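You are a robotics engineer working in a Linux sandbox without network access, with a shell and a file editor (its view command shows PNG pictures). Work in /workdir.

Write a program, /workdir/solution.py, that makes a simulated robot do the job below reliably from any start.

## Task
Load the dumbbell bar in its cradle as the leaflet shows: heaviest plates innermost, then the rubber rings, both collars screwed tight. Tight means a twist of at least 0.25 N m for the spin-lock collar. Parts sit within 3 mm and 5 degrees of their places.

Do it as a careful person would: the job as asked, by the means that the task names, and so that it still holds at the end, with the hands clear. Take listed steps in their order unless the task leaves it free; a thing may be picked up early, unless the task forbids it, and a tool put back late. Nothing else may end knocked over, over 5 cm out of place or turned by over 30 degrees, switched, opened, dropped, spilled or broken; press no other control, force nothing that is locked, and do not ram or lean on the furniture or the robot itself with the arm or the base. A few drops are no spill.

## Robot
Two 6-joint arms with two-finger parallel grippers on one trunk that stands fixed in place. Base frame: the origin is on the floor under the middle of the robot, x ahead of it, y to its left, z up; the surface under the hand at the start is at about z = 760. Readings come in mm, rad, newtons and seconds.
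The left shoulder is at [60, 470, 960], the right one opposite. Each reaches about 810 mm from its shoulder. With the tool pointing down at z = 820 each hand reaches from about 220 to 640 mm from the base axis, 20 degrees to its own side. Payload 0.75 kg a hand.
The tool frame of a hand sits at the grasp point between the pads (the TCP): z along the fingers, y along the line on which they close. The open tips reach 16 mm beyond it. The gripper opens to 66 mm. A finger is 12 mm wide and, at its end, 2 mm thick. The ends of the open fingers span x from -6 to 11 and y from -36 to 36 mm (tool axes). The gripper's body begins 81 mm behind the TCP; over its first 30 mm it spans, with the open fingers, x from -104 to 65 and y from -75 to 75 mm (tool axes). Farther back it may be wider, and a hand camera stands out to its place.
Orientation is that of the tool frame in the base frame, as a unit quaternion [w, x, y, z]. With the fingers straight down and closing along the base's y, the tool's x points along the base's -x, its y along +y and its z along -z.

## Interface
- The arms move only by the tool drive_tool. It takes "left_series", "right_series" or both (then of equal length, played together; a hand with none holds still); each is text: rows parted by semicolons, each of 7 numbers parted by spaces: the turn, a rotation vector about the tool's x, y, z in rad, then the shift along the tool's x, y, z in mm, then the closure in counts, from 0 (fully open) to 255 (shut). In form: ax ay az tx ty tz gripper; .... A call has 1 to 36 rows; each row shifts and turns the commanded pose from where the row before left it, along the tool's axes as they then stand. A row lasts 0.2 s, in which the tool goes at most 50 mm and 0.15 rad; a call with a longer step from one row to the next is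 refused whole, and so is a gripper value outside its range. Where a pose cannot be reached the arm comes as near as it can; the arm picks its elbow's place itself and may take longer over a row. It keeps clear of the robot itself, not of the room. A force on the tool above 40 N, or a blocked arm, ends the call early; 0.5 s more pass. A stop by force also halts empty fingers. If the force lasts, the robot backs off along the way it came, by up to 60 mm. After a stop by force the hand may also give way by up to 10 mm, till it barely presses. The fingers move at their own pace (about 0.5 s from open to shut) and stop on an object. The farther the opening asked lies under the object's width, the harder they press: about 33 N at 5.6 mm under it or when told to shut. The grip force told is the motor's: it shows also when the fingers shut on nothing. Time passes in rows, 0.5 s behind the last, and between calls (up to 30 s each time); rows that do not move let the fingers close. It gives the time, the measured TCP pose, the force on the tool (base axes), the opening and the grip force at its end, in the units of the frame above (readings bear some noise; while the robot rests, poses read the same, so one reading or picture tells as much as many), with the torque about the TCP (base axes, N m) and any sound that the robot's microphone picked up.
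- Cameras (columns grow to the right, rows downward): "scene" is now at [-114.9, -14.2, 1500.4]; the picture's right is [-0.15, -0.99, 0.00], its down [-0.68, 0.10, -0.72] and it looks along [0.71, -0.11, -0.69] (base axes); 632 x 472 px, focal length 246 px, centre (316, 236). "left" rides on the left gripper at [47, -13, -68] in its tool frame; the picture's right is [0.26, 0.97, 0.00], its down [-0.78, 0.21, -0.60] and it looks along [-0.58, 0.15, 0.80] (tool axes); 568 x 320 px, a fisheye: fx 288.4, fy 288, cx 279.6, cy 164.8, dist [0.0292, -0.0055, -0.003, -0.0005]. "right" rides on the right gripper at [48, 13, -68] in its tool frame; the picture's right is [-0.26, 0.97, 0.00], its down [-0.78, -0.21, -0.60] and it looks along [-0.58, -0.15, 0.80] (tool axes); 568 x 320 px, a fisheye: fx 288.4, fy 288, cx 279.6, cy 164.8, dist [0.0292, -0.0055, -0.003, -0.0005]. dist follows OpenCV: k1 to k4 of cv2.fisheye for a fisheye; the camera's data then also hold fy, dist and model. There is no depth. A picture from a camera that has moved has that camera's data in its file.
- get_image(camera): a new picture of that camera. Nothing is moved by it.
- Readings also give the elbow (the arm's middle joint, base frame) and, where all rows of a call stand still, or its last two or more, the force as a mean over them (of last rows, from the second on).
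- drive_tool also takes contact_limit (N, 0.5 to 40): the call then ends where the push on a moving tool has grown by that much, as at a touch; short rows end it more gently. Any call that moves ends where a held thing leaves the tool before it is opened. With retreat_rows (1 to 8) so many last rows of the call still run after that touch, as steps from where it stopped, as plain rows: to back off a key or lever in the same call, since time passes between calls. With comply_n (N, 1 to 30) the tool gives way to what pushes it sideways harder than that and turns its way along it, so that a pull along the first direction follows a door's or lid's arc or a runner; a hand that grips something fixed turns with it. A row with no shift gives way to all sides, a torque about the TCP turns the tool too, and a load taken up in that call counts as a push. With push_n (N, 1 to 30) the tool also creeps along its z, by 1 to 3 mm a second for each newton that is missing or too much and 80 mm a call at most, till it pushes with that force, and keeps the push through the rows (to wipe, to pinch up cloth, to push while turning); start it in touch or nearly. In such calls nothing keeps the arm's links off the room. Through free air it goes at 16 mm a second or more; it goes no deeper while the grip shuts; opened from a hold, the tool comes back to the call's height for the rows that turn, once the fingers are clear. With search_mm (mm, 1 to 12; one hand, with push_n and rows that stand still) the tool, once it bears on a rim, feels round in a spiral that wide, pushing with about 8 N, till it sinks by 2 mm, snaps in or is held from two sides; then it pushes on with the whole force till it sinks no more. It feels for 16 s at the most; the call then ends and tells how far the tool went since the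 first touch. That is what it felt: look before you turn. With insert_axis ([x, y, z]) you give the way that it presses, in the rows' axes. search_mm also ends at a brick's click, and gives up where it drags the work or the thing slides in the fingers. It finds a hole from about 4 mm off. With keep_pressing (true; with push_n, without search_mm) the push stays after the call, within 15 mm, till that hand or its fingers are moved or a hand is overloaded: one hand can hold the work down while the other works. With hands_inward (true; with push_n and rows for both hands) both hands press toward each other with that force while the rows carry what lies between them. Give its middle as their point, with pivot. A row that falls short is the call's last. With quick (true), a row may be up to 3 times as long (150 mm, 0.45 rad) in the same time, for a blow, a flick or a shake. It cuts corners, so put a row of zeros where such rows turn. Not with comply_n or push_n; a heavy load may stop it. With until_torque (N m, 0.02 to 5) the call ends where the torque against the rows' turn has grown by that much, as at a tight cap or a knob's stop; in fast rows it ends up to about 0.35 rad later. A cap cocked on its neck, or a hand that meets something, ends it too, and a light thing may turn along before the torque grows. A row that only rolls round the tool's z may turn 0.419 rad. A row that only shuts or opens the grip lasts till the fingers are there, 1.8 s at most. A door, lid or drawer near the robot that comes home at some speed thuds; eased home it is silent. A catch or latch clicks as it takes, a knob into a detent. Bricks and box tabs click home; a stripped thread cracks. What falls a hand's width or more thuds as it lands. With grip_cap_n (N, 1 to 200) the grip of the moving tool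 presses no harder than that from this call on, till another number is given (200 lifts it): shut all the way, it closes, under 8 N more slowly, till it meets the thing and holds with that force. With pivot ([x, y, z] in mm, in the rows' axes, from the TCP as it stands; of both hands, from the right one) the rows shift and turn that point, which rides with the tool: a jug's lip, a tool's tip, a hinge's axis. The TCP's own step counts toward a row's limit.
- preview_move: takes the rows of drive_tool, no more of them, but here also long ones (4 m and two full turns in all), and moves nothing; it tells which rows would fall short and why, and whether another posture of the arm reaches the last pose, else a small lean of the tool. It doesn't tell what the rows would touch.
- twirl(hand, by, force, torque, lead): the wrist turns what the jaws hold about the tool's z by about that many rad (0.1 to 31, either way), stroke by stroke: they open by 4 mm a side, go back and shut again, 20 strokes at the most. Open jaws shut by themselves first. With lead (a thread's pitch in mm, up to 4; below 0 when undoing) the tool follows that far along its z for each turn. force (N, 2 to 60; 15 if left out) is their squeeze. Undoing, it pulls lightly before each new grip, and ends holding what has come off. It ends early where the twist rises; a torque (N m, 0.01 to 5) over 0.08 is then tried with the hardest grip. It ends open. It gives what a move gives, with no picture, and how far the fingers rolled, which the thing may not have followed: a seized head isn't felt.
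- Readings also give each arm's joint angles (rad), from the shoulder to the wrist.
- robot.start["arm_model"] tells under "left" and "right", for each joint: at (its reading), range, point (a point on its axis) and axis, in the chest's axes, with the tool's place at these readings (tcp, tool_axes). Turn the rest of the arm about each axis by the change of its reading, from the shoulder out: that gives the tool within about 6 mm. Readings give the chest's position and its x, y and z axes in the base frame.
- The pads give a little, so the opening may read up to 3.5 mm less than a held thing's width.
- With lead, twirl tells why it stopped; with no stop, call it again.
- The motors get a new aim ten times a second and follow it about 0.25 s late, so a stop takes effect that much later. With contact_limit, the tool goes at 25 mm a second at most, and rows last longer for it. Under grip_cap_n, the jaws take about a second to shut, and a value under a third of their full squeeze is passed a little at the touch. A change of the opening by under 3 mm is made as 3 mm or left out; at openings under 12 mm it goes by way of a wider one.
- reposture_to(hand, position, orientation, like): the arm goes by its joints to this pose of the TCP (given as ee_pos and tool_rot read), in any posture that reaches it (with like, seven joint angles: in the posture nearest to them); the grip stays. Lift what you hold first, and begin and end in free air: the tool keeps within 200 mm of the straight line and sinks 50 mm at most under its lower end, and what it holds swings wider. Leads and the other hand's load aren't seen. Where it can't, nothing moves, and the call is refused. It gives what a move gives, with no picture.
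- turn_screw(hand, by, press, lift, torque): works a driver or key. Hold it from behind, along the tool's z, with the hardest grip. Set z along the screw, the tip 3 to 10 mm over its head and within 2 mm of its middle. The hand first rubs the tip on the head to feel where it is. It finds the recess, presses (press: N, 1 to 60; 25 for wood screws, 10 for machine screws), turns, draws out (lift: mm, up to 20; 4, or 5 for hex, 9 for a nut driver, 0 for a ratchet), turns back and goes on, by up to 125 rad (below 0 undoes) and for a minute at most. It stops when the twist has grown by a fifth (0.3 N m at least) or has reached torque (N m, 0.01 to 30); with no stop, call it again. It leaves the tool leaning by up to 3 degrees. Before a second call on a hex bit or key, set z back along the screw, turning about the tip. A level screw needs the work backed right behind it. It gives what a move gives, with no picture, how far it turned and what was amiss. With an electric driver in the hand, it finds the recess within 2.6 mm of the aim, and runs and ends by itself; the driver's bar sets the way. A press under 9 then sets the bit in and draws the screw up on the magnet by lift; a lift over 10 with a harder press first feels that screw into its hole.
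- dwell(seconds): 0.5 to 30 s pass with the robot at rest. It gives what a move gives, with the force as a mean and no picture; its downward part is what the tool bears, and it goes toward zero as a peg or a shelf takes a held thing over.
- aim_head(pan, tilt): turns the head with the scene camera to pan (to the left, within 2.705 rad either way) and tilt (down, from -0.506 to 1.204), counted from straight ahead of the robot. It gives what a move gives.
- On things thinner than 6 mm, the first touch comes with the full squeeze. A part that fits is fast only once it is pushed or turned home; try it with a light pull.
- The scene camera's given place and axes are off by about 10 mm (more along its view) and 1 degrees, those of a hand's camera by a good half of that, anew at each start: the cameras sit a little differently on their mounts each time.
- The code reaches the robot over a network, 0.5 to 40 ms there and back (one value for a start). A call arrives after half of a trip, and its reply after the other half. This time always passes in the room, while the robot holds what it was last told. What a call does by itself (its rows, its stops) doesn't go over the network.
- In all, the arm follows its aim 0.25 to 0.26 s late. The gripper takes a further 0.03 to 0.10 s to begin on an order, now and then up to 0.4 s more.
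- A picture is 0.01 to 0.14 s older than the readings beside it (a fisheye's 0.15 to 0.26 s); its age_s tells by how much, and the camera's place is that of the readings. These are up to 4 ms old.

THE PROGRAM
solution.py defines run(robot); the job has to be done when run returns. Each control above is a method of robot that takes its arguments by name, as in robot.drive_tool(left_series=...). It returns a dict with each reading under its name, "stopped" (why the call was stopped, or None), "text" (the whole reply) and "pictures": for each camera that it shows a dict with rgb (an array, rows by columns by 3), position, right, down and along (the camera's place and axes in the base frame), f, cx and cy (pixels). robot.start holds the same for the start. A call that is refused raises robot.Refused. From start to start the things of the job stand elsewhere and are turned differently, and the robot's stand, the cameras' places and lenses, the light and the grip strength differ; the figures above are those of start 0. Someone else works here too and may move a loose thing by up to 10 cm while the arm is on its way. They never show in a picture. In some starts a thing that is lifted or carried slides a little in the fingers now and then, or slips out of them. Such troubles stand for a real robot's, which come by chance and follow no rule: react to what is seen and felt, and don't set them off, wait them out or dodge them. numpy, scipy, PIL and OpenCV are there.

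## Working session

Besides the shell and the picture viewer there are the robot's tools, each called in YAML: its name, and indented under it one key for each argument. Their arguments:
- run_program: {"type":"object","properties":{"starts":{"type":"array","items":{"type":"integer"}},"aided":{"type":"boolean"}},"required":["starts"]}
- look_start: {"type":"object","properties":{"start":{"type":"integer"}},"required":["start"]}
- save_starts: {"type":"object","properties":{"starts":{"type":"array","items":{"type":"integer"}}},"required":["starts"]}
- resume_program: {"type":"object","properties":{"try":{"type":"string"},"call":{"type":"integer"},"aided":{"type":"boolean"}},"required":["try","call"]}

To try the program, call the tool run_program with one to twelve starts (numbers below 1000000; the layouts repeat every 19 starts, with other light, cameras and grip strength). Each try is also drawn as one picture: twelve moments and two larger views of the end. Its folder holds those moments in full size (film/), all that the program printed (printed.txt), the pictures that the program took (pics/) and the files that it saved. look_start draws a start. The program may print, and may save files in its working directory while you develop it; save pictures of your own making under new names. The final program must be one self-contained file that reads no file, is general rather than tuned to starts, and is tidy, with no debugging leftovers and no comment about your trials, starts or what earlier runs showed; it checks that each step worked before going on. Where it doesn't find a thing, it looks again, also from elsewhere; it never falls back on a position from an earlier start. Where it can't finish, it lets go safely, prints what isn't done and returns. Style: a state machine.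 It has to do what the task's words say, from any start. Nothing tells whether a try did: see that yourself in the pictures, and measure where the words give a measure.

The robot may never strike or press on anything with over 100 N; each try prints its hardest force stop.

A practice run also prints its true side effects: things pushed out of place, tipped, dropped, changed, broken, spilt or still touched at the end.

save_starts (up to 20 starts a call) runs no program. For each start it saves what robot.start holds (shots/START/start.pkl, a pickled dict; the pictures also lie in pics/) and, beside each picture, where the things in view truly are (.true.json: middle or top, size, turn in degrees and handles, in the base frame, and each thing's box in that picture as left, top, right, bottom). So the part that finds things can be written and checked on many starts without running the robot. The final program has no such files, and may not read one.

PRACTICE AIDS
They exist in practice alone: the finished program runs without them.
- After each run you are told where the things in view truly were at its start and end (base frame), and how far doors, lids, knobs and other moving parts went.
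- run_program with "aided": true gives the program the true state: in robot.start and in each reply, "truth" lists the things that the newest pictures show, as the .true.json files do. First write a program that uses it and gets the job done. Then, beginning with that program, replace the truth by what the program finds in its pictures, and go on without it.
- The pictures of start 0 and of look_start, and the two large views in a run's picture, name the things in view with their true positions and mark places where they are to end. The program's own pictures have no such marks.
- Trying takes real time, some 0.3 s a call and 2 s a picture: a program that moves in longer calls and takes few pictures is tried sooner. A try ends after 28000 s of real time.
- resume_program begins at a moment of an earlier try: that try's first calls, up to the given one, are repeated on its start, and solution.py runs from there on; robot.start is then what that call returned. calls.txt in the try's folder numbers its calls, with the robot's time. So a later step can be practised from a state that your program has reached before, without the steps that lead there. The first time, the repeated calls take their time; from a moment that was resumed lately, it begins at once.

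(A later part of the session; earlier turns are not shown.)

```bash
cd /workdir/dev; cat p0_head.py p1_motion.py p2_things.py
```

```text
"""Load a spin-lock dumbbell bar: plates by weight, rubber rings, then both collars screwed tight.

Lengths are in mm, angles in rad unless a name says degrees, forces in N.
"""
from contextlib import suppress
from dataclasses import dataclass, field

import cv2
import numpy as np
from scipy.ndimage import correlate1d, gaussian_filter1d, maximum_filter1d
from scipy.spatial.transform import Rotation

UP = np.array([0.0, 0.0, 1.0])
LEFT = np.array([0.0, 1.0, 0.0])
ORIGIN = np.zeros(3)


class Trouble(Exception):
    """A step did not work out."""


class OutOfReach(Trouble):
    """A move was not begun, as the arm cannot make it."""


# ---------------------------------------------------------------- geometry

def norm(v):
    return float(np.linalg.norm(v))


def unit(v):
    return np.asarray(v, float) / norm(v)


def across(v, axis):
    """The part of v that is square to a unit axis."""
    return v - axis * (v @ axis)


def rotation(vector):
    return cv2.Rodrigues(np.asarray(vector, float))[0]


def rotation_vector(matrix):
    return Rotation.from_matrix(matrix).as_rotvec()


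def turn_onto(a, b):
    """The smallest rotation that takes direction a onto direction b."""
    axis = np.cross(a, b)
    return rotation(axis * np.arctan2(norm(axis), a @ b) / max(norm(axis), 1e-12))


def side_grip(axis, pitch_degrees):
    """Tool axes with the jaws closing along `axis` and the fingers pitched forward from straight down."""
    pitch = np.radians(pitch_degrees)
    ahead = unit(np.cross(axis, UP))
    z = ahead * np.sin(pitch) + np.cross(axis, ahead) * np.cos(pitch)
    return np.column_stack([np.cross(axis, z), axis, z])


def fork_grip(outward, lean_degrees):
    """Tool axes with the jaws closing across the bar, leaning in from its end, camera outermost."""
    lean = np.radians(lean_degrees)
    up = unit(across(UP, outward))
    z = -outward * np.sin(lean) - up * np.cos(lean)
    x = outward * np.cos(lean) - up * np.sin(lean)
    return np.column_stack([x, np.cross(z, x), z])


# ---------------------------------------------------------------- arms

class Chain:
    """Kinematics of one arm, from the model that the robot gives."""

    def __init__(self, model, chest):
        self.live = [i for i, axis in enumerate(model["axis"]) if norm(axis) > 0.5]
        self.zero = np.array(model["at"])[self.live]
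        self.range = np.array(model["range"])[self.live]
        self.points = np.array(model["point"])[self.live] + chest
        self.axes = np.array([unit(model["axis"][i]) for i in self.live])
        self.tcp = np.array(model["tcp"]) + chest
        self.tool = Rotation.from_matrix(np.array(model["tool_axes"]).T).as_matrix()

    def forward(self, q, spot=ORIGIN):
        """Place of a point that rides with the tool, the tool's axes, and the Jacobian there."""
        turn, shift, axes, points = np.eye(3), ORIGIN, [], []
        for axis, point, angle in zip(self.axes, self.points, q - self.zero):
            axes.append(turn @ axis)
            points.append(turn @ point + shift)
            turn = turn @ rotation(axis * angle)
            shift = points[-1] - turn @ point
        tool = turn @ self.tool
        place = turn @ self.tcp + shift + tool @ spot
        axes = np.array(axes)
        return place, tool, np.vstack([np.cross(axes, place - np.array(points)).T, axes.T])

    def inverse(self, place, tool, q, spot=ORIGIN, shoulder=None):
        """Joints near q for that pose, or None.

        Given a least shoulder angle, the tool gives way (mainly about its y) to keep that and a bent elbow.
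        """
        q, (low, high), weights, damping, allowed = np.array(q, float), self.range.T.copy(), np.eye(6), 1e-5, 0.005
        weights[:3] /= 200
        if shoulder is not None:
            low[1:3], weights[3:, 3:] = (shoulder, min(q[2], 0.18)), np.diag([0.1, 0.015, 0.1]) @ tool.T
            damping, allowed = 3e-4, 0.02
        for _ in range(80):
            at, axes, jacobian = self.forward(q, spot)
            error = weights @ np.r_[place - at, rotation_vector(tool @ axes.T)]
            jacobian, stiffness = weights @ jacobian, (damping + 0.1 * error @ error) * np.eye(6)
            step = np.linalg.solve(jacobian.T @ jacobian + stiffness, jacobian.T @ error)
            jacobian[:, (q <= low) & (step < 0)] = 0
            step = np.linalg.solve(jacobian.T @ jacobian + stiffness, jacobian.T @ error)
            if np.abs(step).max() < 2e-5:
                break
            q = np.clip(q + step * min(1, 0.3 / np.abs(step).max()), low, high)
        return q if norm(error) < allowed else None


class Arm:
    """One arm. Its joints are soft and stick, so each is aimed past its goal by what it will lag."""

    STIFFNESS = np.array([60.0, 200.0, 230.0, 50.0, 100.0, 9.5])     # N m / rad
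    FRICTION = np.array([2.0, 13.0, 8.0, 3.0, 3.0, 5.0]) / 1000      # lag that friction causes
    OWN_WEIGHT = 16.9                                                # N, as if all of it hung at the wrist
    WRIST = np.array([0.0, 0.0, -200.0])                             # in the tool frame
    LIFT_LIMIT = 12.2                                                # N m that the shoulder can raise

    def __init__(self, cell, name):
        self.cell, self.name = cell, name
        self.chain = Chain(cell.reply["arm_model"][name], np.array(cell.reply["chest position"]))
        self.aim = self.q
        self.bias, self.friction, self.way = np.zeros(6), self.FRICTION.copy(), np.zeros(6)
        self.spread = np.array([np.diag([0.01, 0.3 * lag]) ** 2 for lag in self.FRICTION])
        self.closure = 0
        self.weight, self.spot = 0.0, ORIGIN

    def reading(self, key):
        return self.cell.reply[f"{self.name}_{key}"]

    @property
    def q(self):
        """Joint angles, refined by the more finely given place of the tool."""
        q = np.array(self.reading("joint angles"))[self.chain.live]
        place, _, jacobian = self.chain.forward(q)
        linear = jacobian[:3]
        return q + linear.T @ np.linalg.solve(linear @ linear.T + 4e3 * np.eye(3), self.reading("ee_pos") - place)

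    @property
    def width(self):
        return self.reading("grip_width")

    def pose(self, spot=ORIGIN):
        return self.chain.forward(self.q, spot)[:2]

    def flex(self, q, force, spot):
        """How far the aim has to lead the joints for the tool to exert that force."""
        return self.chain.forward(q, spot)[2][:3].T @ force / 1000 / self.STIFFNESS

    def lead(self, q, way):
        return self.bias + self.flex(q, self.weight * UP, self.spot) + self.friction * way

    def send(self, aims, rest=1, **options):
        """Play a list of joint aims as rows."""
        rows, (place, tool, _) = [], self.chain.forward(self.aim)
        for aim in aims:
            end, end_tool, _ = self.chain.forward(aim)
            count = int(max(norm(end - place) / 40, np.abs(aim - self.aim).max() / 0.2,
                            norm(rotation_vector(tool.T @ end_tool)) / 0.13)) + 1
            for q in np.linspace(self.aim, aim, count + 1)[1:]:
                end, end_tool, _ = self.chain.forward(q)
                rows.append(np.r_[rotation_vector(tool.T @ end_tool), tool.T @ (end - place)])
                place, tool = end, end_tool
            self.aim = aim
        rows += [np.zeros(6)] * rest
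        lines = [" ".join(f"{v:.6f}" for v in row) + f" {self.closure}" for row in rows]
        for first in range(0, len(lines), 36):
            series = {f"{self.name}_series": "; ".join(lines[first:first + 36])}
            reply = self.cell.call("drive_tool", **series, **options)
            if reply["stopped"] or "commanded pose is now" in reply["text"] or "out of reach" in reply["text"]:
                self.aim, self.way = self.q, np.zeros(6)
                raise Trouble(f"the {self.name} arm was stopped: {reply['stopped'] or 'out of reach'}")

    def shoulder_load(self, q):
        loads = ((self.OWN_WEIGHT, self.WRIST), (self.weight, self.spot))
        return -sum(weight * self.chain.forward(q, spot)[2][2, 1] for weight, spot in loads) / 1000

    def strain(self, place, tool, spot=ORIGIN):
        """By how much a pose straightens the elbow or the wrist, or rolls the forearm, beyond what is easy."""
        q = self.chain.inverse(place, tool, self.chain.zero, spot)
        return np.inf if q is None else max(0.7 - q[2], 0.5 - q[4], abs(q[3]) - 1.3, 0.0)

    def solve(self, place, tool, q, spot=ORIGIN):
        """Joints for a pose. A shoulder that bears more than it can raise is only let down."""
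        laden = self.shoulder_load(q) > self.LIFT_LIMIT
        goal = None if laden else self.chain.inverse(place, tool, q, spot)
        if goal is None or goal[2] < 0.18:
            goal = self.chain.inverse(place, tool, q, spot, shoulder=q[1] if laden else self.chain.range[1, 0])
        if goal is None:
            raise OutOfReach(f"the {self.name} arm cannot reach {np.round(place)}")
        return goal

    def follow(self, path):
        """Move through joint goals in free air, and learn the joints' lag from where they come to rest."""
        start = last = self.q
        aims = []
        for q in path:
            self.way = np.where(np.abs(q - last) > 7e-4, np.sign(q - last), self.way)
            aims.append(q + self.lead(q, self.way))
            last = q
        self.send(aims)
        now = self.q
        surprise = self.aim - now - self.lead(now, self.way)
        for joint in np.flatnonzero((np.abs(now - start) > 1e-3) | (np.abs(last - start) > 1e-3)):
            spread, blend = self.spread[joint], np.array([1.0, self.way[joint]])
            spread += np.diag([2e-3 + 0.01 * min(np.abs(last - start).max(), 0.6), 6e-4]) ** 2
            gain = spread @ blend / (blend @ spread @ blend + 2.5e-3 ** 2)
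            spread -= np.outer(gain, blend @ spread)
            self.bias[joint] += gain[0] * surprise[joint]
            self.friction[joint] = max(self.friction[joint] + gain[1] * surprise[joint], 1e-3)

    def move(self, place, tool=None, spot=ORIGIN, pace=30.0, within=None):
        """Take a point that rides with the tool straight to a place; `within` asks for that accuracy."""
        q = self.q
        start, axes, _ = self.chain.forward(q, spot)
        tool = axes if tool is None else tool
        twist = rotation_vector(tool @ axes.T)
        count = int(max(norm(place - start) / pace, norm(twist) / 0.11)) + 1
        path = []
        for share in np.linspace(0, 1, count + 1)[1:]:
            q = self.solve(start + share * (place - start), rotation(share * twist) @ axes, q, spot)
            path.append(q)
        self.follow(path)
        for _ in range(4 if within else 0):
            if norm(self.pose(spot)[0] - place) < within:
                break
            self.follow([self.solve(place, tool, self.q, spot)])

    def shift(self, step, **options):
        self.move(self.pose()[0] + step, **options)

    def press(self, place, tool, spot, force):
        """Aim at a pose that lies at or near a touch, and add a force there."""
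        q = self.solve(place, tool, self.q, spot)
        onward = np.linalg.lstsq(self.chain.forward(q, spot)[2], np.r_[unit(force), ORIGIN], rcond=None)[0]
        self.way = np.clip((q - self.q + 2 * onward) / 1.5e-3, -1, 1)
        self.send([q + self.lead(q, self.way) + self.flex(q, force, spot)], rest=0)

    def roll(self, q, angle, force):
        """Roll the tool about its z from the joints q while pushing; gives the twist that it then exerts."""
        _, tool, jacobian = self.chain.forward(q)
        self.way = np.r_[np.zeros(5), np.sign(jacobian[3:, 5] @ tool[:, 2])]
        self.send([q + self.way * angle + self.lead(q, self.way) + self.flex(q, force, ORIGIN)], rest=0)
        return -tool[:, 2] @ self.reading("moment")

    def relax(self):
        """Aim where the arm is, so that it presses on nothing."""
        q = self.q
        self.way = np.zeros(6)
        self.send([q + self.lead(q, self.way)])

    def jaws(self, opening, wait=True):
        self.closure = int(np.clip(round((66 - opening) / 0.259), 0, 255))
        if wait:
            self.send([], rest=4)

    def anchor(self):
        """Make the robot's commanded pose and the aim kept here the same."""
        self.aim = self.q
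        place, tool, _ = self.chain.forward(self.aim)
        self.cell.call("reposture_to", hand=self.name, position=place.tolist(),
                       orientation=np.roll(Rotation.from_matrix(tool).as_quat(), 1).tolist())


# ---------------------------------------------------------------- the things of the job

BAR_HALF = 148.0          # from the bar's middle to either tip
BAR_RADIUS = 12.5
HOLE = 13.5               # radius of the hole in a plate or ring
FLANGE = 75.0             # from the bar's middle to the face that the first plate rests on
THREAD_START = 140.0      # where a collar's middle stops sliding and has to be turned
THREAD_PITCH = 2.0
TABLE = 760.0
BAR_HEIGHT = TABLE + 90.0
HOLDER_FLOOR = TABLE + 9.0


@dataclass(frozen=True)
class Kind:
    name: str
    look: str
    radius: float
    thickness: float
    mass: float           # kg
    spot: tuple           # where its middle sits in the tool frame when it is held
    home: float           # its middle's distance from the bar's middle when loaded
    short: float          # how far from home the fingers have to let go of it
    play: float           # how far from home it is left; the collar closes the stack up
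    support: float = 0.5  # how much of its outline a picture has to bear out


RED = Kind("1 kg plate", "red", 64.0, 10.0, 1.0, (18, 0, 40), 80.0, 2.0, 0.8)
BLUE = Kind("0.75 kg plate", "blue", 56.5, 10.0, 0.75, (16, 0, 35), 90.0, 27.0, 4.0)
YELLOW = Kind("0.5 kg plate", "yellow", 46.5, 10.0, 0.5, (10, 0, 33), 100.0, 24.0, 4.5)
GREEN = Kind("0.25 kg plate", "green", 34.0, 10.0, 0.25, (4, 0, 33), 110.0, 20.0, 5.0)
RING = Kind("rubber ring", "black", 24.5, 5.0, 0.01, (3, 0, 33), 117.5, 16.0, 5.5, 0.6)
COLLAR = Kind("collar", "chrome", 27.5, 20.0, 0.15, (-3.5, 0, 3.5), 130.0, 8.0, 0.0, 0.56)
PLATES = (RED, BLUE, YELLOW, GREEN)
ORDER = (*PLATES, RING, COLLAR)


@dataclass
class Part:
    """A loose part as last seen; its normal points away from the bar's middle."""
    kind: Kind
    centre: np.ndarray
    normal: np.ndarray

    def well_held(self):
        """Whether a part given in the tool frame is held surely and with its hole free."""
        x, _, z = self.centre
        fingertips = np.hypot(max(abs(x - 3) - 5, 0), z - 16)
        return (norm(self.centre - self.kind.spot) < 10
                and (self.kind is COLLAR or HOLE - 1.5 < fingertips < self.kind.radius - 3))


@dataclass
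class End:
    """One end of the bar with the arm that serves it; tip and axis are as that arm's camera sees them."""
    arm: Arm
    side: int
    outward: np.ndarray = None
    tip: np.ndarray = None
    axis: np.ndarray = None
    rough: np.ndarray = None                        # the tip by the head's camera, till the hand's has seen it too
    offset: np.ndarray = 0.0                        # from what the head's camera sees to what the hand's does
    row: np.ndarray = None                          # the direction of the holder's row of slots
    foot: np.ndarray = None                         # where the part last lifted stood on the holder's floor
    parallax: np.ndarray = 0.0                      # from where that part seemed from afar to where from near by
    roll: float = 0.0                               # how far its collar is turned
    waiting: dict = field(default_factory=dict)     # kind -> Part still in the holder
    loaded: dict = field(default_factory=dict)      # kind -> its middle's distance from the bar's middle

    @property
    def outermost(self):
        return next(reversed(self.loaded), None)

    @property
    def slack(self):
        """How far the outermost part is from home."""
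        return self.loaded[self.outermost] - self.outermost.home if self.loaded else 0.0

    @property
    def loose_weight(self):
        """The weight of the parts that have yet to slide."""
        return sum(kind.mass * 9.81 for kind, distance in self.loaded.items() if distance > kind.home + kind.play + 1)

    def point(self, distance):
        """The point on the bar's axis at that distance from its middle."""
        return self.tip + self.outward * (distance - BAR_HALF)

    def distance(self, point):
        return BAR_HALF + (point - self.tip) @ self.outward

    def close_up(self):
        """Where the outermost part has been pushed against others, these have gone along."""
        limit = np.inf
        for kind in reversed(self.loaded):
            self.loaded[kind] = max(min(self.loaded[kind], limit - kind.thickness / 2), kind.home)
            limit = self.loaded[kind] - kind.thickness / 2

    def bears(self, point):
        """Whether a thing seen about there is part of the bar's load."""
        return self.distance(point) < BAR_HALF + 10 and norm(across(point - self.tip, self.outward)[:2]) < 70

    def note_row(self, plates):
        """Note plates seen in the holder; the parts not yet seen are presumed in the gaps between them."""
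        if not plates:
            return
        feet = sorted((across(plate.centre, UP) for plate in plates), key=self.distance)
        if self.row is None or len(feet) > 2:
            self.row = unit(feet[-1] - feet[0]) if norm(feet[-1] - feet[0]) > 120 else self.outward
        gaps = [(a + b) / 2 for a, b in zip(feet, feet[1:]) if norm(b - a) > 70] or feet
        for kind in ORDER:
            foot = gaps[-1 if kind is COLLAR else 0]
            self.waiting.setdefault(kind, Part(kind, foot + UP * (HOLDER_FLOOR + kind.radius), self.row))
        self.waiting.update({plate.kind: Part(plate.kind, plate.centre, self.row) for plate in plates})

    def note_found(self, found):
        """Note a part found by the hand's camera; where a plate was off, so are the others in its holder."""
        shift = across(found.centre - self.waiting[found.kind].centre, UP) * (found.kind in PLATES)
        self.waiting = {kind: Part(kind, part.centre + shift, part.normal) for kind, part in self.waiting.items()}
        self.waiting[found.kind] = found

    def like_last(self, part):
        """Where a part seen from afar will be from near by: in line with the one last lifted, unless clearly not."""
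        centre = part.centre + self.parallax
        aside = ORIGIN if self.foot is None else across(centre - UP * part.kind.radius - self.foot, self.row)
        return Part(part.kind, centre - aside * (norm(aside) < 14), part.normal)


class Cell:
    """The robot, with its newest readings."""

    def __init__(self, robot):
        self.robot, self.reply = robot, robot.start

    def call(self, control, **arguments):
        try:
            self.reply = getattr(self.robot, control)(**arguments)
        except self.robot.Refused as refusal:
            raise Trouble(f"{control} was refused: {refusal}") from refusal
        return self.reply

    def picture(self, camera):
        return self.robot.get_image(camera=camera)["pictures"][camera]
```

```bash
cd /workdir/dev; cat p3a_fit.py p3b_looks.py
```

```text
# ---------------------------------------------------------------- fitting outlines to pictures

HUES = {"red": (357, 10, 0.45), "blue": (222, 18, 0.4), "yellow": (46, 7, 0.7), "green": (128, 30, 0.35)}
SAMPLE = 0.5              # pixels between the samples along an outline's normal


def ramp(values, low, high):
    return np.clip((values - low) / (high - low), 0, 1)


class View:
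    """A picture with its camera."""

    def __init__(self, picture):
        self.rgb = np.asarray(picture["rgb"], np.float32)
        self.origin = np.array(picture["position"], float)
        self.axes = Rotation.from_matrix([picture[key] for key in ("right", "down", "along")]).as_matrix()
        self.focal = np.array([picture["f"], picture.get("fy", picture["f"])])
        self.centre = np.array([picture["cx"], picture["cy"]]) - 0.5
        self.lens = np.array(picture["dist"], float) if picture.get("model") == "fisheye" else None
        self.blocked = np.zeros(self.rgb.shape[:2], np.uint8)
        hue, saturation, value = cv2.split(cv2.cvtColor(cv2.GaussianBlur(self.rgb, (0, 0), 0.7), cv2.COLOR_RGB2HSV))
        value /= np.percentile(value, 85)
        wooden = (np.abs(hue - 35) < 15) & (saturation > 0.12) & (value > 0.6)
        wood = np.median(saturation[wooden]) if wooden.any() else 0.35
        paleness = np.where(np.abs(hue - 35) < 30, ramp(-saturation / wood, -0.7, -0.4), ramp(-saturation, -0.4, -0.3))
        self.likeness = {"black": ramp(-value, -0.5, -0.25) * ramp(-saturation * value, -0.14, -0.07),
                         "chrome": (paleness * ramp(value, 0.2, 0.35)).astype(np.float32)}
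        for colour, (middle, width, least) in HUES.items():
            self.likeness[colour] = (ramp(-np.abs((hue - middle + 180) % 360 - 180), -1.6 * width, -width)
                                     * ramp(saturation, least - 0.15, least) * ramp(saturation * value, 0.03, 0.08))

    def project(self, points):
        local = (points - self.origin) @ self.axes.T
        if self.lens is None:
            return self.centre + self.focal * local[..., :2] / np.maximum(local[..., 2:], 1.0)
        radius = np.linalg.norm(local[..., :2], axis=-1, keepdims=True) + 1e-9
        angle = np.arctan2(radius, local[..., 2:])
        bent = angle * np.polyval([*self.lens[::-1], 1.0], np.minimum(angle, 1.4) ** 2)
        return self.centre + self.focal * local[..., :2] * bent / radius

    def ray(self, pixel):
        flat = (pixel - self.centre) / self.focal
        if self.lens is None:
            return unit([*flat, 1.0]) @ self.axes
        angle = norm(flat) / np.polyval([*self.lens[::-1], 1.0], norm(flat) ** 2)
        return np.r_[flat / (norm(flat) + 1e-9) * np.sin(angle), np.cos(angle)] @ self.axes

    def patches(self, look, height, size):
        """Where things at that height stand, if they are the patches of that look that are about `size` across."""
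        mask = ((self.likeness[look] > 0.25) & (self.blocked == 0)).astype(np.uint8)
        mask = cv2.morphologyEx(mask, cv2.MORPH_CLOSE, np.ones((5, 5), np.uint8))
        _, _, boxes, middles = cv2.connectedComponentsWithStats(mask)
        places = []
        for box, middle in zip(boxes[1:], middles[1:]):
            ray = self.ray(middle)
            distance = (height - self.origin[2]) / min(ray[2], -0.1)
            if 0.45 < max(box[2:4]) * distance / self.focal[0] / size < 1.7:
                places.append(self.origin + ray * distance)
        return places

    def block(self, shapes):
        """Leave out the part of the picture that these shapes cover."""
        for shape in shapes:
            self.blocked |= shape.cover(self, self.project(shape.points(shape.outline(self))))

    def shows(self, pixels):
        within = ((pixels >= 2) & (pixels < np.array(self.rgb.shape[1::-1]) - 3)).all(axis=-1)
        return within & (self.sample(self.blocked, pixels.reshape(len(pixels), -1, 2)) == 0).reshape(within.shape)

    @staticmethod
    def sample(image, pixels):
        return cv2.remap(image, pixels.astype(np.float32), None, cv2.INTER_LINEAR, borderMode=cv2.BORDER_REPLICATE)


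@dataclass
class Solid:
    """A convex solid, given by its corners. It hides what is listed after it, but for a window."""
    corners: np.ndarray
    look: str = None          # a colour, "metal" or "thread"; None if its outline is not to be fitted
    window: np.ndarray = None
    half = 0.0

    def outline(self, view):
        """Its outline as blends of neighbouring corners, evenly spaced in the picture."""
        rays = self.corners - view.origin
        rays /= np.linalg.norm(rays, axis=1, keepdims=True)
        flat = rays @ turn_onto(UP, unit(rays.mean(axis=0)))
        flat = (flat[:, :2] / np.maximum(flat[:, 2:], 0.05)).astype(np.float32)
        hull = cv2.convexHull(flat, returnPoints=False)[:, 0]
        after = np.roll(hull, -1)
        ends = np.r_[0, np.cumsum(np.linalg.norm(rays[hull] - rays[after], axis=1))] * view.focal[0]
        marks = np.linspace(0, ends[-1], max(int(ends[-1] / 4), 32), endpoint=False)
        index = np.searchsorted(ends, marks, side="right") - 1
        return hull[index], after[index], ((marks - ends[index]) / np.diff(ends)[index])[:, None]

    def points(self, outline):
        first, second, share = outline
        return self.corners[first] * (1 - share) + self.corners[second] * share

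    def cover(self, view, pixels):
        mask = np.zeros(view.rgb.shape[:2], np.uint8)
        cv2.fillPoly(mask, [np.clip(pixels, -2000, 2000).round().astype(np.int32)], 255)
        if self.window is not None:
            cv2.fillPoly(mask, [view.project(self.window).round().astype(np.int32)], 0)
        return cv2.dilate(mask, np.ones((5, 5), np.uint8))


@dataclass
class Curve:
    """A line on a surface: any "metal" edge, or the middle of a bright "rib" that reaches `half` to either side."""
    corners: np.ndarray
    look: str = "metal"
    half: np.ndarray = 0.0

    def outline(self, view):
        return slice(None)

    def points(self, outline):
        return self.corners

    def cover(self, view, pixels):
        return np.uint8(0)


def evidence_along(view, look, pixels, normals, offsets, half):
    """For each outline pixel and each offset along its outward normal: how well the picture fits there, 0 to 1."""
    spots = pixels[:, None] + normals[:, None] * offsets[:, None]
    tangents = normals[:, None, ::-1] * [1, -1]

    def strips(places):
        sides = np.linspace(-8, 8, 11) if look == "thread" else (-1.5, 0, 1.5)
        return np.log(np.array([view.sample(view.rgb, places + tangents * side) for side in sides]) + 25)

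    def gradient(places):
        return gaussian_filter1d(strips(places).mean(axis=0), 0.8 / SAMPLE, axis=1, order=1) / SAMPLE

    if look == "rib":
        rise, fall = (np.maximum(side * gradient(spots - side * (normals * half)[:, None]), 0) for side in (1, -1))
        slope = np.sqrt((rise * fall).sum(axis=2))
    else:
        slope = np.linalg.norm(gradient(spots), axis=2)
    crest = slope * np.exp(-30 * (1 - slope / (maximum_filter1d(slope, 5, axis=1) + 1e-6)))
    evidence = crest / (crest + 0.08) * ramp(slope, 0.01, 0.03) * view.shows(spots)
    if look in ("metal", "chrome", "rib"):
        evidence *= slope / (maximum_filter1d(slope, 17, axis=1) + 1e-6)
    if look == "thread":
        inside = ramp(np.abs(np.diff(strips(spots).mean(axis=3), axis=0)).mean(axis=0), 0.02, 0.06)
    elif look in view.likeness:
        inside = view.sample(view.likeness[look], spots)
    else:
        return evidence
    drop = correlate1d(inside, np.r_[np.ones(6), np.zeros(7), -np.ones(6)] / 6, axis=1, mode="nearest")
    if look == "chrome":
        return evidence * (0.35 + 0.65 * ramp(drop, 0.05, 0.5))
    return evidence * (0.2 + 0.8 * ramp(drop, 0.05, 0.5)) * ramp(drop, -0.4, -0.1)


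def trace(view, build, values, spread, reach):
    """For each visible outline pixel: how far it moves per unit of each spread, its evidence, and its look."""
    if DEBUG is not None: DEBUG.clear()
    nudged = [build(values + 0.01 * row) for row in np.diag(spread)]
    offsets = np.arange(-reach, reach + SAMPLE / 2, SAMPLE)
    hidden = np.zeros(view.rgb.shape[:2], np.uint8)
    slopes, evidence, looks = [np.zeros((0, len(values)))], [np.zeros((0, len(offsets)))], []
    for number, shape in enumerate(build(values)):
        outline = shape.outline(view)
        pixels = view.project(shape.points(outline))
        seen = view.shows(pixels) & (view.sample(hidden, pixels[None])[0] == 0)
        if shape.look and seen.any():
            normals = np.gradient(pixels, axis=0)[:, ::-1] * [1, -1]
            normals /= np.linalg.norm(normals, axis=1, keepdims=True) + 1e-9
            moved = np.array([view.project(other[number].points(outline)) - pixels for other in nudged])
            slopes.append((moved * normals).sum(axis=2).T[seen] * 100)
            half = np.linalg.norm(view.project(shape.points(outline) + shape.half) - pixels, axis=1, keepdims=True)
            evidence.append(evidence_along(view, shape.look, pixels[seen], normals[seen], offsets, half[seen]))
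            looks += [shape.look] * seen.sum()
            if DEBUG is not None: DEBUG.append(pixels[seen])
        hidden |= shape.cover(view, pixels)
    return np.vstack(slopes), np.vstack(evidence), np.array(looks)


@dataclass
class Fit:
    values: np.ndarray
    merit: float = -np.inf
    hits: np.ndarray = None   # per visible outline pixel: whether the picture bears it out
    looks: np.ndarray = None

    def support(self, *looks):
        """The share of the visible outline (of these looks) that the picture bears out."""
        hits = self.hits[np.isin(self.looks, looks)] if looks else self.hits
        return hits.sum() / (len(hits) + 3)


def improve(view, build, spread, values, reach, blurs):
    """Scatter a swarm of guesses round the values, rank them and pull them onto the nearest edges, at each blur."""
    slopes, evidence, looks = trace(view, build, values, spread, reach)
    if len(looks) < 12:
        return Fit(values, -np.inf, np.zeros(len(looks), bool), looks)
    state, identity, dice = values / spread, np.eye(len(spread)), np.random.default_rng(0)
    rows, offsets = np.arange(len(looks)), np.arange(evidence.shape[1]) * SAMPLE - reach

    def look_up(table, steps):
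        columns = np.rint((steps @ slopes.T + reach) / SAMPLE).astype(np.int32)
        return table[rows, np.clip(columns, 0, len(offsets) - 1)]

    def merit(mass, steps):
        votes = look_up(np.log1p(mass / 0.03) - 0.8, steps)
        return 0.25 * votes.sum(axis=1) - 0.5 * ((state + steps) ** 2).sum(axis=1)

    steps = np.zeros((1, len(spread)))
    for blur in blurs:
        mass, moment = (gaussian_filter1d(table, blur / SAMPLE, axis=1, mode="constant") * blur
                        for table in (evidence, evidence * offsets))
        fineness = np.linalg.cholesky(identity + slopes.T @ slopes / len(looks) / (2.2 * blur) ** 2)
        scatter = dice.standard_normal((700, len(spread))) @ np.linalg.inv(fineness)
        guesses = steps[dice.integers(len(steps), size=len(scatter))] + scatter
        steps = np.vstack([steps, guesses[np.argsort(-merit(mass, guesses))[:40]]])
        for _ in range(4):
            near = look_up(mass, steps)
            weights = near / (near + 0.03) * 0.25 / blur ** 2
            stiffness = (weights[:, None, :] * slopes.T) @ slopes + identity
            pull = (weights * look_up(moment, steps) / (near + 1e-6)) @ slopes - state
            steps = np.linalg.solve(stiffness, pull[..., None])[..., 0]
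        steps = steps[np.argsort(-merit(mass, steps))]
        steps = steps[np.sort(np.unique(np.rint(steps @ fineness * 2), axis=0, return_index=True)[1])[:10]]
    return Fit((state + steps[0]) * spread, merit(mass, steps)[0], look_up(mass, steps)[0] > 0.04, looks)


def fit_outlines(view, build, spread):
    """The values, each within about its spread of zero, at which the shapes build(values) best fit the picture.

    The first three values shift the shapes; starts are tried all over the part of the picture that they span.
    """
    spread = np.asarray(spread, float)
    middles = [view.project(build(values)[0].corners.mean(axis=0)) for values in (0 * spread, *np.diag(spread)[:3] / 10)]
    per_pixel = np.linalg.pinv((np.array(middles[1:]) - middles[0]) * 10)
    grid = np.array([(column + row / 2, 0.87 * row) for column in range(-5, 6) for row in range(-4, 5)]) * 26
    shifts = sorted(grid @ per_pixel, key=norm)[:37]
    starts = [np.r_[shift, np.zeros(len(spread) - 3)] * spread for shift in shifts if norm(shift) < 2.3]
    fits = sorted((improve(view, build, spread, start, 28, (4.5, 3, 2, 1.3)) for start in starts),
                  key=lambda fit: -fit.merit)
    fits = [improve(view, build, spread, fit.values, 12, (2, 1.3, 0.9)) for fit in fits[:6]]
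    return improve(view, build, spread, max(fits, key=lambda fit: fit.merit).values, 6, (1.0, 0.8))

# ---------------------------------------------------------------- how the things look

RIB_PITCH = 6.34          # of the rings that stand for the thread
ROUND = np.linspace(0, 2 * np.pi, 48, endpoint=False)


def square_axes(axis):
    """A level direction and an upward one, both square to the axis."""
    level = unit(np.cross(axis, UP))
    return level, np.cross(level, axis)


def circle(centre, axis, radius, angles=ROUND):
    level, upward = square_axes(axis)
    return centre + (radius * np.cos(angles))[:, None] * level + (radius * np.sin(angles))[:, None] * upward


def drum(centre, axis, radius, thickness, bevel=1.2):
    half = thickness / 2
    profile = ((-half, radius - bevel), (bevel - half, radius), (half - bevel, radius), (half, radius - bevel))
    return np.vstack([circle(centre + axis * along, axis, size) for along, size in profile])


def displaced(centre, axis, values):
    """A centre and an axis after a shift (first three values) and a tilt (next two)."""
    level, upward = square_axes(axis)
    return centre + values[:3], unit(axis + values[3] * level + values[4] * upward)


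def facing(view, centre, axis, radius):
    """The angle round an axis that faces the camera, and how far to either side a cylinder's mantle shows."""
    level, upward = square_axes(axis)
    toward = view.origin - centre
    return np.arctan2(toward @ upward, toward @ level), np.arccos(min(radius / norm(across(toward, axis)), 1))


FINGER_END = ((16, (-1.8, 7.8), (0, 2)), (-25, (-17, 15.6), (4.3, 21.4)))
FINGER_ROOT = ((-14, (-13, 14), (2.5, 17)), (-30, (-20, 19), (3, 36)), (-60, (-25, 22), (3, 48)))


def finger_corners(sections, width):
    """The corners of both fingers in the tool frame, from their spans in x and y at some z."""
    return [np.array([(x, side * (width / 2 + y), z) for z, xs, ys in sections for x in xs for y in ys])
            for side in (1, -1)]


def part_shapes(view, kind, centre, axis, roll=0.0):
    """The shapes of a part; its axis points away from the bar's middle."""
    if kind is not COLLAR:
        toward = unit(view.origin - centre) @ axis
        face, edges = centre + axis * np.sign(toward) * kind.thickness / 2, "metal"
        if kind is RING and abs(toward) < 0.35:
            edges = None
        nearest, sweep = facing(view, centre, axis, kind.radius)
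        rim = circle(face, axis, kind.radius - 1.2, nearest + np.linspace(-sweep, sweep, 30))
        return [Curve(circle(face, axis, HOLE, ROUND[::2]), edges), Curve(rim, edges if sweep > 0.5 else None),
                Solid(drum(centre, axis, kind.radius, kind.thickness), kind.look)]
    angles = np.linspace(0, 2 * np.pi, 84, endpoint=False)
    star = circle(centre, axis, 25.3 - 2.35 * np.cos(6 * (angles - roll)), angles)
    sides = np.cross(axis, np.roll(star, -1, axis=0) - np.roll(star, 1, axis=0))
    rays = view.origin - star
    shown = (sides * rays).sum(axis=1) / np.linalg.norm(sides, axis=1) / np.linalg.norm(rays, axis=1)
    star = star + axis * (3.0 - 4.6 * np.tanh(8 * shown))[:, None]
    near, far = (circle(centre + axis * along, axis, 13.0) for along in (10, -10))
    return [Curve(near, kind.look), Curve(star, kind.look), Solid(star, window=near), Curve(far), Solid(star, window=far)]


def tip_shapes(view, tip, axis, free, girth):
    """The shapes of the bare length `free` at the bar's tip."""
    front, sweep = facing(view, tip, axis, BAR_RADIUS)
    end_on = unit(view.origin - tip) @ axis
    face = front + np.linspace(-1, 1, 36) * (1.5 + 1.55 * ramp(end_on, 0, 0.1))
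    shapes = [Curve(circle(tip, axis, 10.5, face)),
              Curve(circle(tip, axis, 5.8, ROUND[::2]), "metal" if end_on > 0.4 else None),
              Curve(circle(tip - axis * 2, axis, BAR_RADIUS), "metal" if end_on > 0.8 else None)]
    for depth in RIB_PITCH * np.arange(1, 11):
        rib = circle(tip - axis * depth, axis, BAR_RADIUS, front + np.linspace(-0.7, 0.7, 11) * sweep)
        shapes.append(Curve(rib, "rib" if depth < free - 2 and end_on < 0.8 else None, axis * 1.45))
    for side in (1, -1):
        flank = circle(tip, axis, 12.0 + girth, np.array([front + side * sweep]))
        flank = flank - axis * np.linspace(free - 4, 4, 30)[::side, None]
        shapes.append(Curve(flank, "thread" if free > 15 and end_on < 0.8 else None))
    return shapes + [Solid(drum(tip - axis * free / 2, axis, BAR_RADIUS, free))]


def bar_shapes(view, tip, axis, loaded, girth=0.0, roll=0.0):
    """The shapes of one end of the bar with its load (kind -> distance), as seen from beyond its tip."""
    def at(distance):
        return tip + axis * (distance - BAR_HALF)

    covered = max([FLANGE] + [distance + kind.thickness / 2 for kind, distance in loaded.items()])
    shapes = tip_shapes(view, tip, axis, max(BAR_HALF - covered, 3.0), girth)
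    for kind, distance in reversed(loaded.items()):
        if kind is COLLAR:
            bore, star, cover, _, _ = part_shapes(view, kind, at(distance), axis, roll)
            shapes = [bore, star] + shapes + [Solid(cover.corners)]
        else:
            shapes += part_shapes(view, kind, at(distance) - UP * 0.8, axis)
    return shapes + [Solid(drum(at(FLANGE - 4), axis, 21.5, 8.0), "metal")]


def cradle_shapes(view, middle, axis):
    """The shapes of the cradle under a bar with that middle, nearest first."""
    frame = np.array([axis, *square_axes(axis)])

    def block(along, width, height):
        corners = np.array([(a, w, h) for a in along for w in (-width, width) for h in height])
        return Solid(middle + corners @ frame, "black")

    toward = np.sign((view.origin - middle) @ axis)
    posts = [block((side * 55, side * 66), 24.5, (-73, 14)) for side in (toward, -toward)]
    return [Solid(drum(middle, axis, 14.0, 2 * FLANGE)), *posts, block((-66, 66), 80, (-90, -73))]
```

```bash
cd /workdir/dev; cat p3c_eyes.py zz_dev.py
```

```text
# ---------------------------------------------------------------- finding the things

class HandView(View):
    """A hand camera's picture, placed by where the camera really sits on the hand."""

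    def __init__(self, picture, given, true, width):
        super().__init__(picture)
        self.tool = self.axes.T @ given[1]
        self.tcp = self.origin - self.tool @ given[0]
        self.origin, self.axes = self.tcp + self.tool @ true[0], true[1] @ self.tool.T
        self.fingers = [Solid(self.tcp + corners @ self.tool.T)
                        for sections in (FINGER_END, FINGER_ROOT) for corners in finger_corners(sections, width)]


def fit_part(view, part, spread, tilt):
    """The part as the picture shows it near its presumed pose, and the picture's support for that."""
    def build(values):
        return part_shapes(view, part.kind, *displaced(part.centre, part.normal, values), values[5])

    fit = fit_outlines(view, build, [*np.broadcast_to(spread, 3), *np.broadcast_to(tilt, 2), 0.06])
    return Part(part.kind, *displaced(part.centre, part.normal, fit.values)), fit.support(part.kind.look)


def fit_mount(view, width, depth):
    """By how much the fingers seem shifted and turned to a camera that sits about `depth` off along its view."""
    guess = np.r_[view.axes[2] * depth, ORIGIN]

    def build(values):
        shift, turn = (guess + values).reshape(2, 3)
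        return [Solid((corners - view.origin) @ rotation(turn).T + view.origin + shift, "black")
                for corners in finger_corners(FINGER_END, width)]

    fit = fit_outlines(view, build, [4, 4, 4, 0.006, 0.006, 0.006])
    fit.values += guess
    return fit


def search_part(view, end, part, reach):
    """The part of that kind that stands upright in this end's holder within `reach` of where it was, or None."""
    kind = part.kind
    places = [place for place in view.patches(kind.look, HOLDER_FLOOR + kind.radius, 2 * kind.radius)
              if norm((place - part.centre)[:2]) < reach and end.distance(place) > 0 and not end.bears(place)]
    places.sort(key=lambda place: norm(place - part.centre))
    if kind is COLLAR:
        places = [part.centre] + [place + part.normal * 8 for place in places]
    fits = [fit_part(view, Part(kind, place, part.normal), (11, 11, 6), (0.08, 0.03)) for place in places[:5]]
    found, support = max(fits, key=lambda fit: fit[1], default=(None, 0.0))
    return found if support > kind.support - 0.1 * (kind is COLLAR) else None


class Eyes:
    """Keeps what is known of the things up to date from pictures; raises Trouble where it cannot see them."""

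    def __init__(self, cell):
        self.cell, self.mounts = cell, {}

    def calibrate(self, arm):
        """Find where a hand's camera really sits, from the outlines of the fingers."""
        errors = []
        for opening in (30, 48, 66):
            arm.jaws(opening)
            view, (tcp, tool) = View(self.cell.picture(arm.name)), arm.pose()
            view.origin, view.axes = origin, axes = tool.T @ (view.origin - tcp), view.axes @ tool
            fit = max((fit_mount(view, arm.width, depth) for depth in range(-27, 28, 9)), key=lambda fit: fit.merit)
            if fit.support() > 0.52:
                errors.append(fit.values)
        if not errors:
            raise Trouble(f"the {arm.name} camera does not show the fingers")
        shift, turn = np.median(errors, axis=0).reshape(2, 3)
        self.mounts[arm.name] = (origin, axes), (origin - shift @ rotation(turn), axes @ rotation(turn))

    def look(self, arm):
        view = HandView(self.cell.picture(arm.name), *self.mounts[arm.name], arm.width)
        view.block(view.fingers)
        return view

    def survey(self, ends):
        """Place the bar and the plates roughly, by the head's camera."""
        view = View(self.cell.picture("scene"))
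        best, middle, axis = 0.35, None, None
        for place in view.patches("black", TABLE + 25, 180):
            place[2] = BAR_HEIGHT
            fit = fit_outlines(view, lambda values: cradle_shapes(view, *displaced(place, LEFT, values)),
                               [15, 15, 4, 0.1, 0.01])
            if fit.support() > best:
                best, (middle, axis) = fit.support(), displaced(place, LEFT, fit.values)
        if middle is None:
            raise Trouble("the head's camera does not show the cradle")
        for end in ends:
            end.outward = end.axis = unit(across(axis, UP)) * end.side
            end.rough = middle + end.outward * BAR_HALF
            end.tip = end.rough + end.offset
            plates = [search_part(view, end, Part(kind, end.point(BAR_HALF + 100), end.outward), 400)
                      for kind in PLATES if kind not in end.loaded]
            end.note_row([plate for plate in plates if plate])

    def find(self, end, part):
        """Look for a part in its holder from afar; gives None if it does not show."""
        return search_part(self.look(end.arm), end, part, 190)

    def refine(self, end, part, spread, tilt):
        """Look at a part in its holder from near by."""
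        view = self.look(end.arm)
        for wider in (1, 2.5):
            found, support = fit_part(view, part, np.multiply(spread, wider), tilt)
            if support > part.kind.support:
                return found
        raise Trouble(f"the {end.arm.name} {part.kind.name} is no longer where it was")

    @staticmethod
    def fit_held(view, held):
        """Fit a held part, given and found in the tool frame; it may have slid down in the fingers."""
        kind, fingers, down = held.kind, view.blocked, unit(view.tool.T @ -UP * [1, 0, 1])
        view.blocked = np.zeros_like(fingers) if kind in PLATES else fingers
        ways, tilt = np.array([down, LEFT, np.cross(down, LEFT)]), 0.05 if kind is COLLAR else 0.012
        spread = [*((5.0, 0.3, 1.0) if kind is RING else (3.0, 0.6, 3.0)), tilt, tilt, 0.06]
        best, found = 0.42, None
        for slid in (0, 8, 16, 24, 32):
            def pose(values):
                return displaced(view.tcp + view.tool @ (held.centre + down * slid + values[:3] @ ways),
                                 view.tool @ held.normal, np.r_[ORIGIN, values[3:]])

            fit = fit_outlines(view, lambda values: part_shapes(view, kind, *pose(values), values[5]), spread)
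            if fit.support() > best:
                best, found = fit.support() + 0.06, Part(kind, *pose(fit.values))
            if best > 0.85:
                break
        view.blocked = fingers
        if found is None:
            raise Trouble(f"the {kind.name} is not to be seen in the hand")
        view.block(part_shapes(view, kind, found.centre, found.normal)[2:])
        return Part(kind, view.tool.T @ (found.centre - view.tcp), view.tool.T @ found.normal)

    @staticmethod
    def fit_bar(view, end, spread, slack, cradle=False):
        """Fit one end of the bar; each gap in its load may have changed by about `slack`."""
        def pose(values):
            distances = np.array(list(end.loaded.values())) + np.cumsum(values[7:])
            return *displaced(end.tip, end.axis, values), dict(zip(end.loaded, distances))

        def fit_rolled(roll):
            def build(values):
                tip, axis, loaded = pose(values)
                shapes = bar_shapes(view, tip, axis, loaded, values[5], roll + values[6])
                return shapes + (cradle_shapes(view, tip - axis * BAR_HALF, axis) if cradle else [])

            shift, tilt = np.broadcast_to(spread, 3), min(0.008 * np.max(spread), 0.05)
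            fit = fit_outlines(view, build, [*shift, tilt, tilt, 0.3, 0.1, *[slack] * len(end.loaded)])
            fit.values[6] += roll
            return fit

        fit = fit_rolled(end.roll)
        if COLLAR in end.loaded and fit.support(COLLAR.look) < 0.55:
            fit = max(fit, fit_rolled(end.roll + 0.35), fit_rolled(end.roll - 0.35), key=lambda other: other.merit)
        if fit.support() < 0.5:
            raise Trouble(f"the {end.arm.name} end of the bar is not where it was")
        (end.tip, end.axis, end.loaded), end.roll = pose(fit.values), fit.values[6]
        if end.rough is not None:
            end.offset, end.rough = end.tip - end.rough, None
        return fit

# ================================================================ dev only
import pickle, io, time, traceback
np.set_printoptions(precision=1, suppress=True, linewidth=220)
_OUT = open('out.txt', 'w')
def log(*a):
    _OUT.write(' '.join(str(x) for x in a) + '\n'); _OUT.flush()
class Tap:
    def __init__(s, robot, n=0):
        s.r = robot; s.start = robot.start; s.Refused = robot.Refused; s.n = n; s.log = []; s.tag = ''
        s.truth = robot.start.get('truth'); s.last = robot.start
    def __getattr__(s, name):
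        f = getattr(s.r, name)
        def g(**k):
            s.n += 1
            rep = f(**k)
            if 'truth' in rep: s.truth = rep['truth']
            if 'left_ee_pos' in rep: s.last = rep
            e = {a: b for a, b in rep.items() if a != 'pictures'}
            if name == 'get_image':
                e['pic'] = {a: b for a, b in rep['pictures'][k['camera']].items() if a != 'rgb'}; e['read'] = {a: b for a, b in s.last.items() if a not in ('pictures', 'truth', 'text')}
            s.log.append(dict(n=s.n, name=name, args=k, tag=s.tag, rep=e))
            if rep.get('stopped'): log('!! stopped', s.n, rep['stopped'])
            for l in rep.get('text', '').split('\n'):
                if 'sound' in l.lower() or 'heard' in l.lower(): log('!! sound', s.n, l)
            return rep
        return g
def brief(job):
    T = job.cell.robot.truth
    if not T or job.end is None or job.end.tip is None: return ''
    k = job.kind; name = {RING: 'rubber ring', COLLAR: 'spin-lock collar'}.get(k, 'change plate'); p = job.arm.pose()[0]
    c = [t for t in T if t['name'] == name and abs(t['size'][0] - 2 * k.radius) < 2]
    out = ''
    if c:
        t = min(c, key=lambda t: norm(t['centre'] - p)); out += f"| part {[int(v) for v in t['centre']]} y{t['yaw']:.0f} t{t['tilt']}"
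    for nm in ('dumbbell bar', 'loading cradle', 'plate holder'):
        c = [t for t in T if t['name'] == nm]
        if c:
            t = min(c, key=lambda t: norm(t['centre'] - p)); out += f" {nm.split()[1]} {[int(v) for v in t['centre']]} y{t['yaw']:.0f} t{t['tilt']}"
    return out
DEBUG = None
FITS = []
_fo = fit_outlines
def fit_outlines(view, build, spread):
    f = _fo(view, build, spread); FITS.append(f); return f
def sup(f): return f'{f.support():.2f}/{len(f.hits)} ' + ' '.join(f'{l[:3]}{f.support(l):.2f}' for l in sorted(set(f.looks)))
def tpart(kind, p):
    T = JOB.cell.robot.truth or []; name = {RING: 'rubber ring', COLLAR: 'spin-lock collar'}.get(kind, 'change plate')
    c = [np.array(t['centre']) for t in T if t['name'] == name and abs(t['size'][0] - 2 * kind.radius) < 2]
    return min(c, key=lambda c: norm(c - p)) if c else np.full(3, np.nan)
def tbar(end):
    b = [t for t in JOB.cell.robot.truth or [] if t['name'] == 'dumbbell bar']
    if not b: return np.full(3, np.nan), np.full(3, np.nan)
    a = np.radians(b[0]['yaw']); u = np.array([np.cos(a), np.sin(a), 0]); u *= np.sign(u[1]) * end.side
    return np.array(b[0]['centre']), u
VIS = []
def _light(x):
    import copy
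    if isinstance(x, End): return ('End', {k: copy.deepcopy({kk.look: (_light(vv)) for kk, vv in v.items()} if isinstance(v, dict) else v) for k, v in vars(x).items() if k != 'arm'})
    if isinstance(x, Part): return ('Part', x.kind.look, x.centre.copy(), x.normal.copy())
    if isinstance(x, Fit): return ('Fit', x.values, x.support(), {l: x.support(l) for l in set(x.looks)})
    return None if isinstance(x, (Eyes, View)) else x
def wrap(cls, name, after, static=False):
    f = getattr(cls, name)
    def g(*a, **k):
        FITS.clear(); r = None; t = time.process_time()
        rec = None
        if cls is Eyes and name in ('find', 'refine', 'fit_held', 'fit_bar'):
            rec = dict(name=name, args=[_light(x) for x in a], kw=k, tag=JOB.cell.robot.tag); VIS.append(rec)
        try: r = f(*a, **k); return r
        finally:
            if rec: rec.update(n=JOB.cell.robot.n, out=_light(r), after=[_light(x) for x in a], cpu=time.process_time() - t)
            try: after(r, *a)
            except Exception: log(traceback.format_exc())
    setattr(cls, name, staticmethod(g) if static else g)
def _part(nm): return lambda r, s, end, part, *a: log(f'   {nm} #{JOB.cell.robot.n}', 'NONE' if r is None else f'moved {r.centre - part.centre} err {r.centre - tpart(r.kind, r.centre)} n {r.normal * 57}', '|', ' ; '.join(sup(f) for f in FITS))
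wrap(Eyes, 'find', _part('find')); wrap(Eyes, 'refine', _part('refine'))
wrap(Eyes, 'fit_held', lambda r, view, held: log(f'   held #{JOB.cell.robot.n} w={JOB.arm.width}', 'NONE' if r is None else f'{r.centre} n {(r.normal - held.normal) * 57} err {view.tcp + view.tool @ r.centre - tpart(r.kind, view.tcp)}', '|', ' ; '.join(sup(f) for f in FITS)), True)
def _bar(r, view, end, *a):
    B, u = tbar(end); f = FITS[-1]
    log(f'   bar #{JOB.cell.robot.n} {"NONE " if r is None else ""}moved {f.values[:3]} err {end.tip - B - u * BAR_HALF} ax {end.axis * 57} slack', np.array([d - k.home for k, d in end.loaded.items()]), 'true', np.array([(tpart(k, end.point(d)) - B) @ u - k.home for k, d in end.loaded.items()]), '|', sup(f))
wrap(Eyes, 'fit_bar', _bar, True)
wrap(Eyes, 'survey', lambda r, s, ends: log('   survey', [(e.tip, e.outward * 57, {k.look: p.centre for k, p in e.waiting.items()}) for e in ends if e.tip is not None]))
wrap(Eyes, 'calibrate', lambda r, s, arm: log('   calib', [(f.values[:3], sup(f)) for f in [max(FITS[i:i + 7], key=lambda f: f.merit) for i in range(0, len(FITS), 7)]]))
wrap(Arm, 'press', lambda r, s, place, tool, spot, force: log(f'      press #{JOB.cell.robot.n} f={norm(force):.1f} d={JOB.end.distance(s.pose(spot)[0]):.1f} miss={s.pose(spot)[0] - place}', brief(JOB)))
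wrap(Arm, 'roll', lambda r, s, q, angle, force: (r is None or r > 0.17 or angle > 2.09) and log(f'      roll #{JOB.cell.robot.n} {angle * 57.3:.0f} w={s.width} twist={r if r is None else round(r, 2)} lag={(s.aim - s.q)[5] * 1000:.0f} F={s.reading("ft_force")}', brief(JOB)))
class _P(pickle.Pickler):
    def persistent_id(s, o):
        if isinstance(o, type) and globals().get(o.__name__) is o: return ('cls', o.__name__)
        if isinstance(o, Tap): return ('tap',)
        if isinstance(o, Kind): return ('kind', ORDER.index(o))
def _dump(o):
    b = io.BytesIO(); _P(b).dump(o); return b.getvalue()
def _load(b, tap):
    class U(pickle.Unpickler):
        def persistent_load(s, i): return globals()[i[1]] if i[0] == 'cls' else tap if i[0] == 'tap' else ORDER[i[1]]
    return U(io.BytesIO(b)).load()
RESUME = None
def run(robot):
    global JOB
    tap = Tap(robot); snaps = {}; t0 = time.time()
    if RESUME:
        tap.n = RESUME[1]
        job = _load(pickle.load(open(f'/workdir/runs/{RESUME[0]}/snaps.pkl', 'rb'))[RESUME[1]], tap)
        if 'left_ee_pos' in robot.start: job.cell.reply = robot.start
        tap.last = job.cell.reply
        if len(RESUME) > 2: job.state = RESUME[2]
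    else: job = Job(tap)
    JOB = job
    try:
        while job.state:
            job.cell.reply = {k: v for k, v in job.cell.reply.items() if k != 'pictures'}
            snaps.setdefault(tap.n, _dump(job))
            log(f'== call {tap.n} t={job.cell.reply["time_s"]:.0f} real={time.time() - t0:.0f} {job.state}', job.end and job.end.arm.name, job.kind and job.kind.name)
            tap.tag = f'{job.state} {job.kind.name}'; job.state = job.advance()
            if job.state in ('recover', 'give_up'): log('!! TROUBLE', job.trouble, brief(job))
    except Exception:
        log(traceback.format_exc()); print('EXC', traceback.format_exc().splitlines()[-1])
    finally:
        log(f'== end call {tap.n} real={time.time() - t0:.0f}')
        pickle.dump(VIS, open('vis.pkl', 'wb')); pickle.dump(tap.log, open('log.pkl', 'wb')); pickle.dump(job.eyes.mounts, open('mounts.pkl', 'wb')); pickle.dump(snaps, open('snaps.pkl', 'wb'))
```

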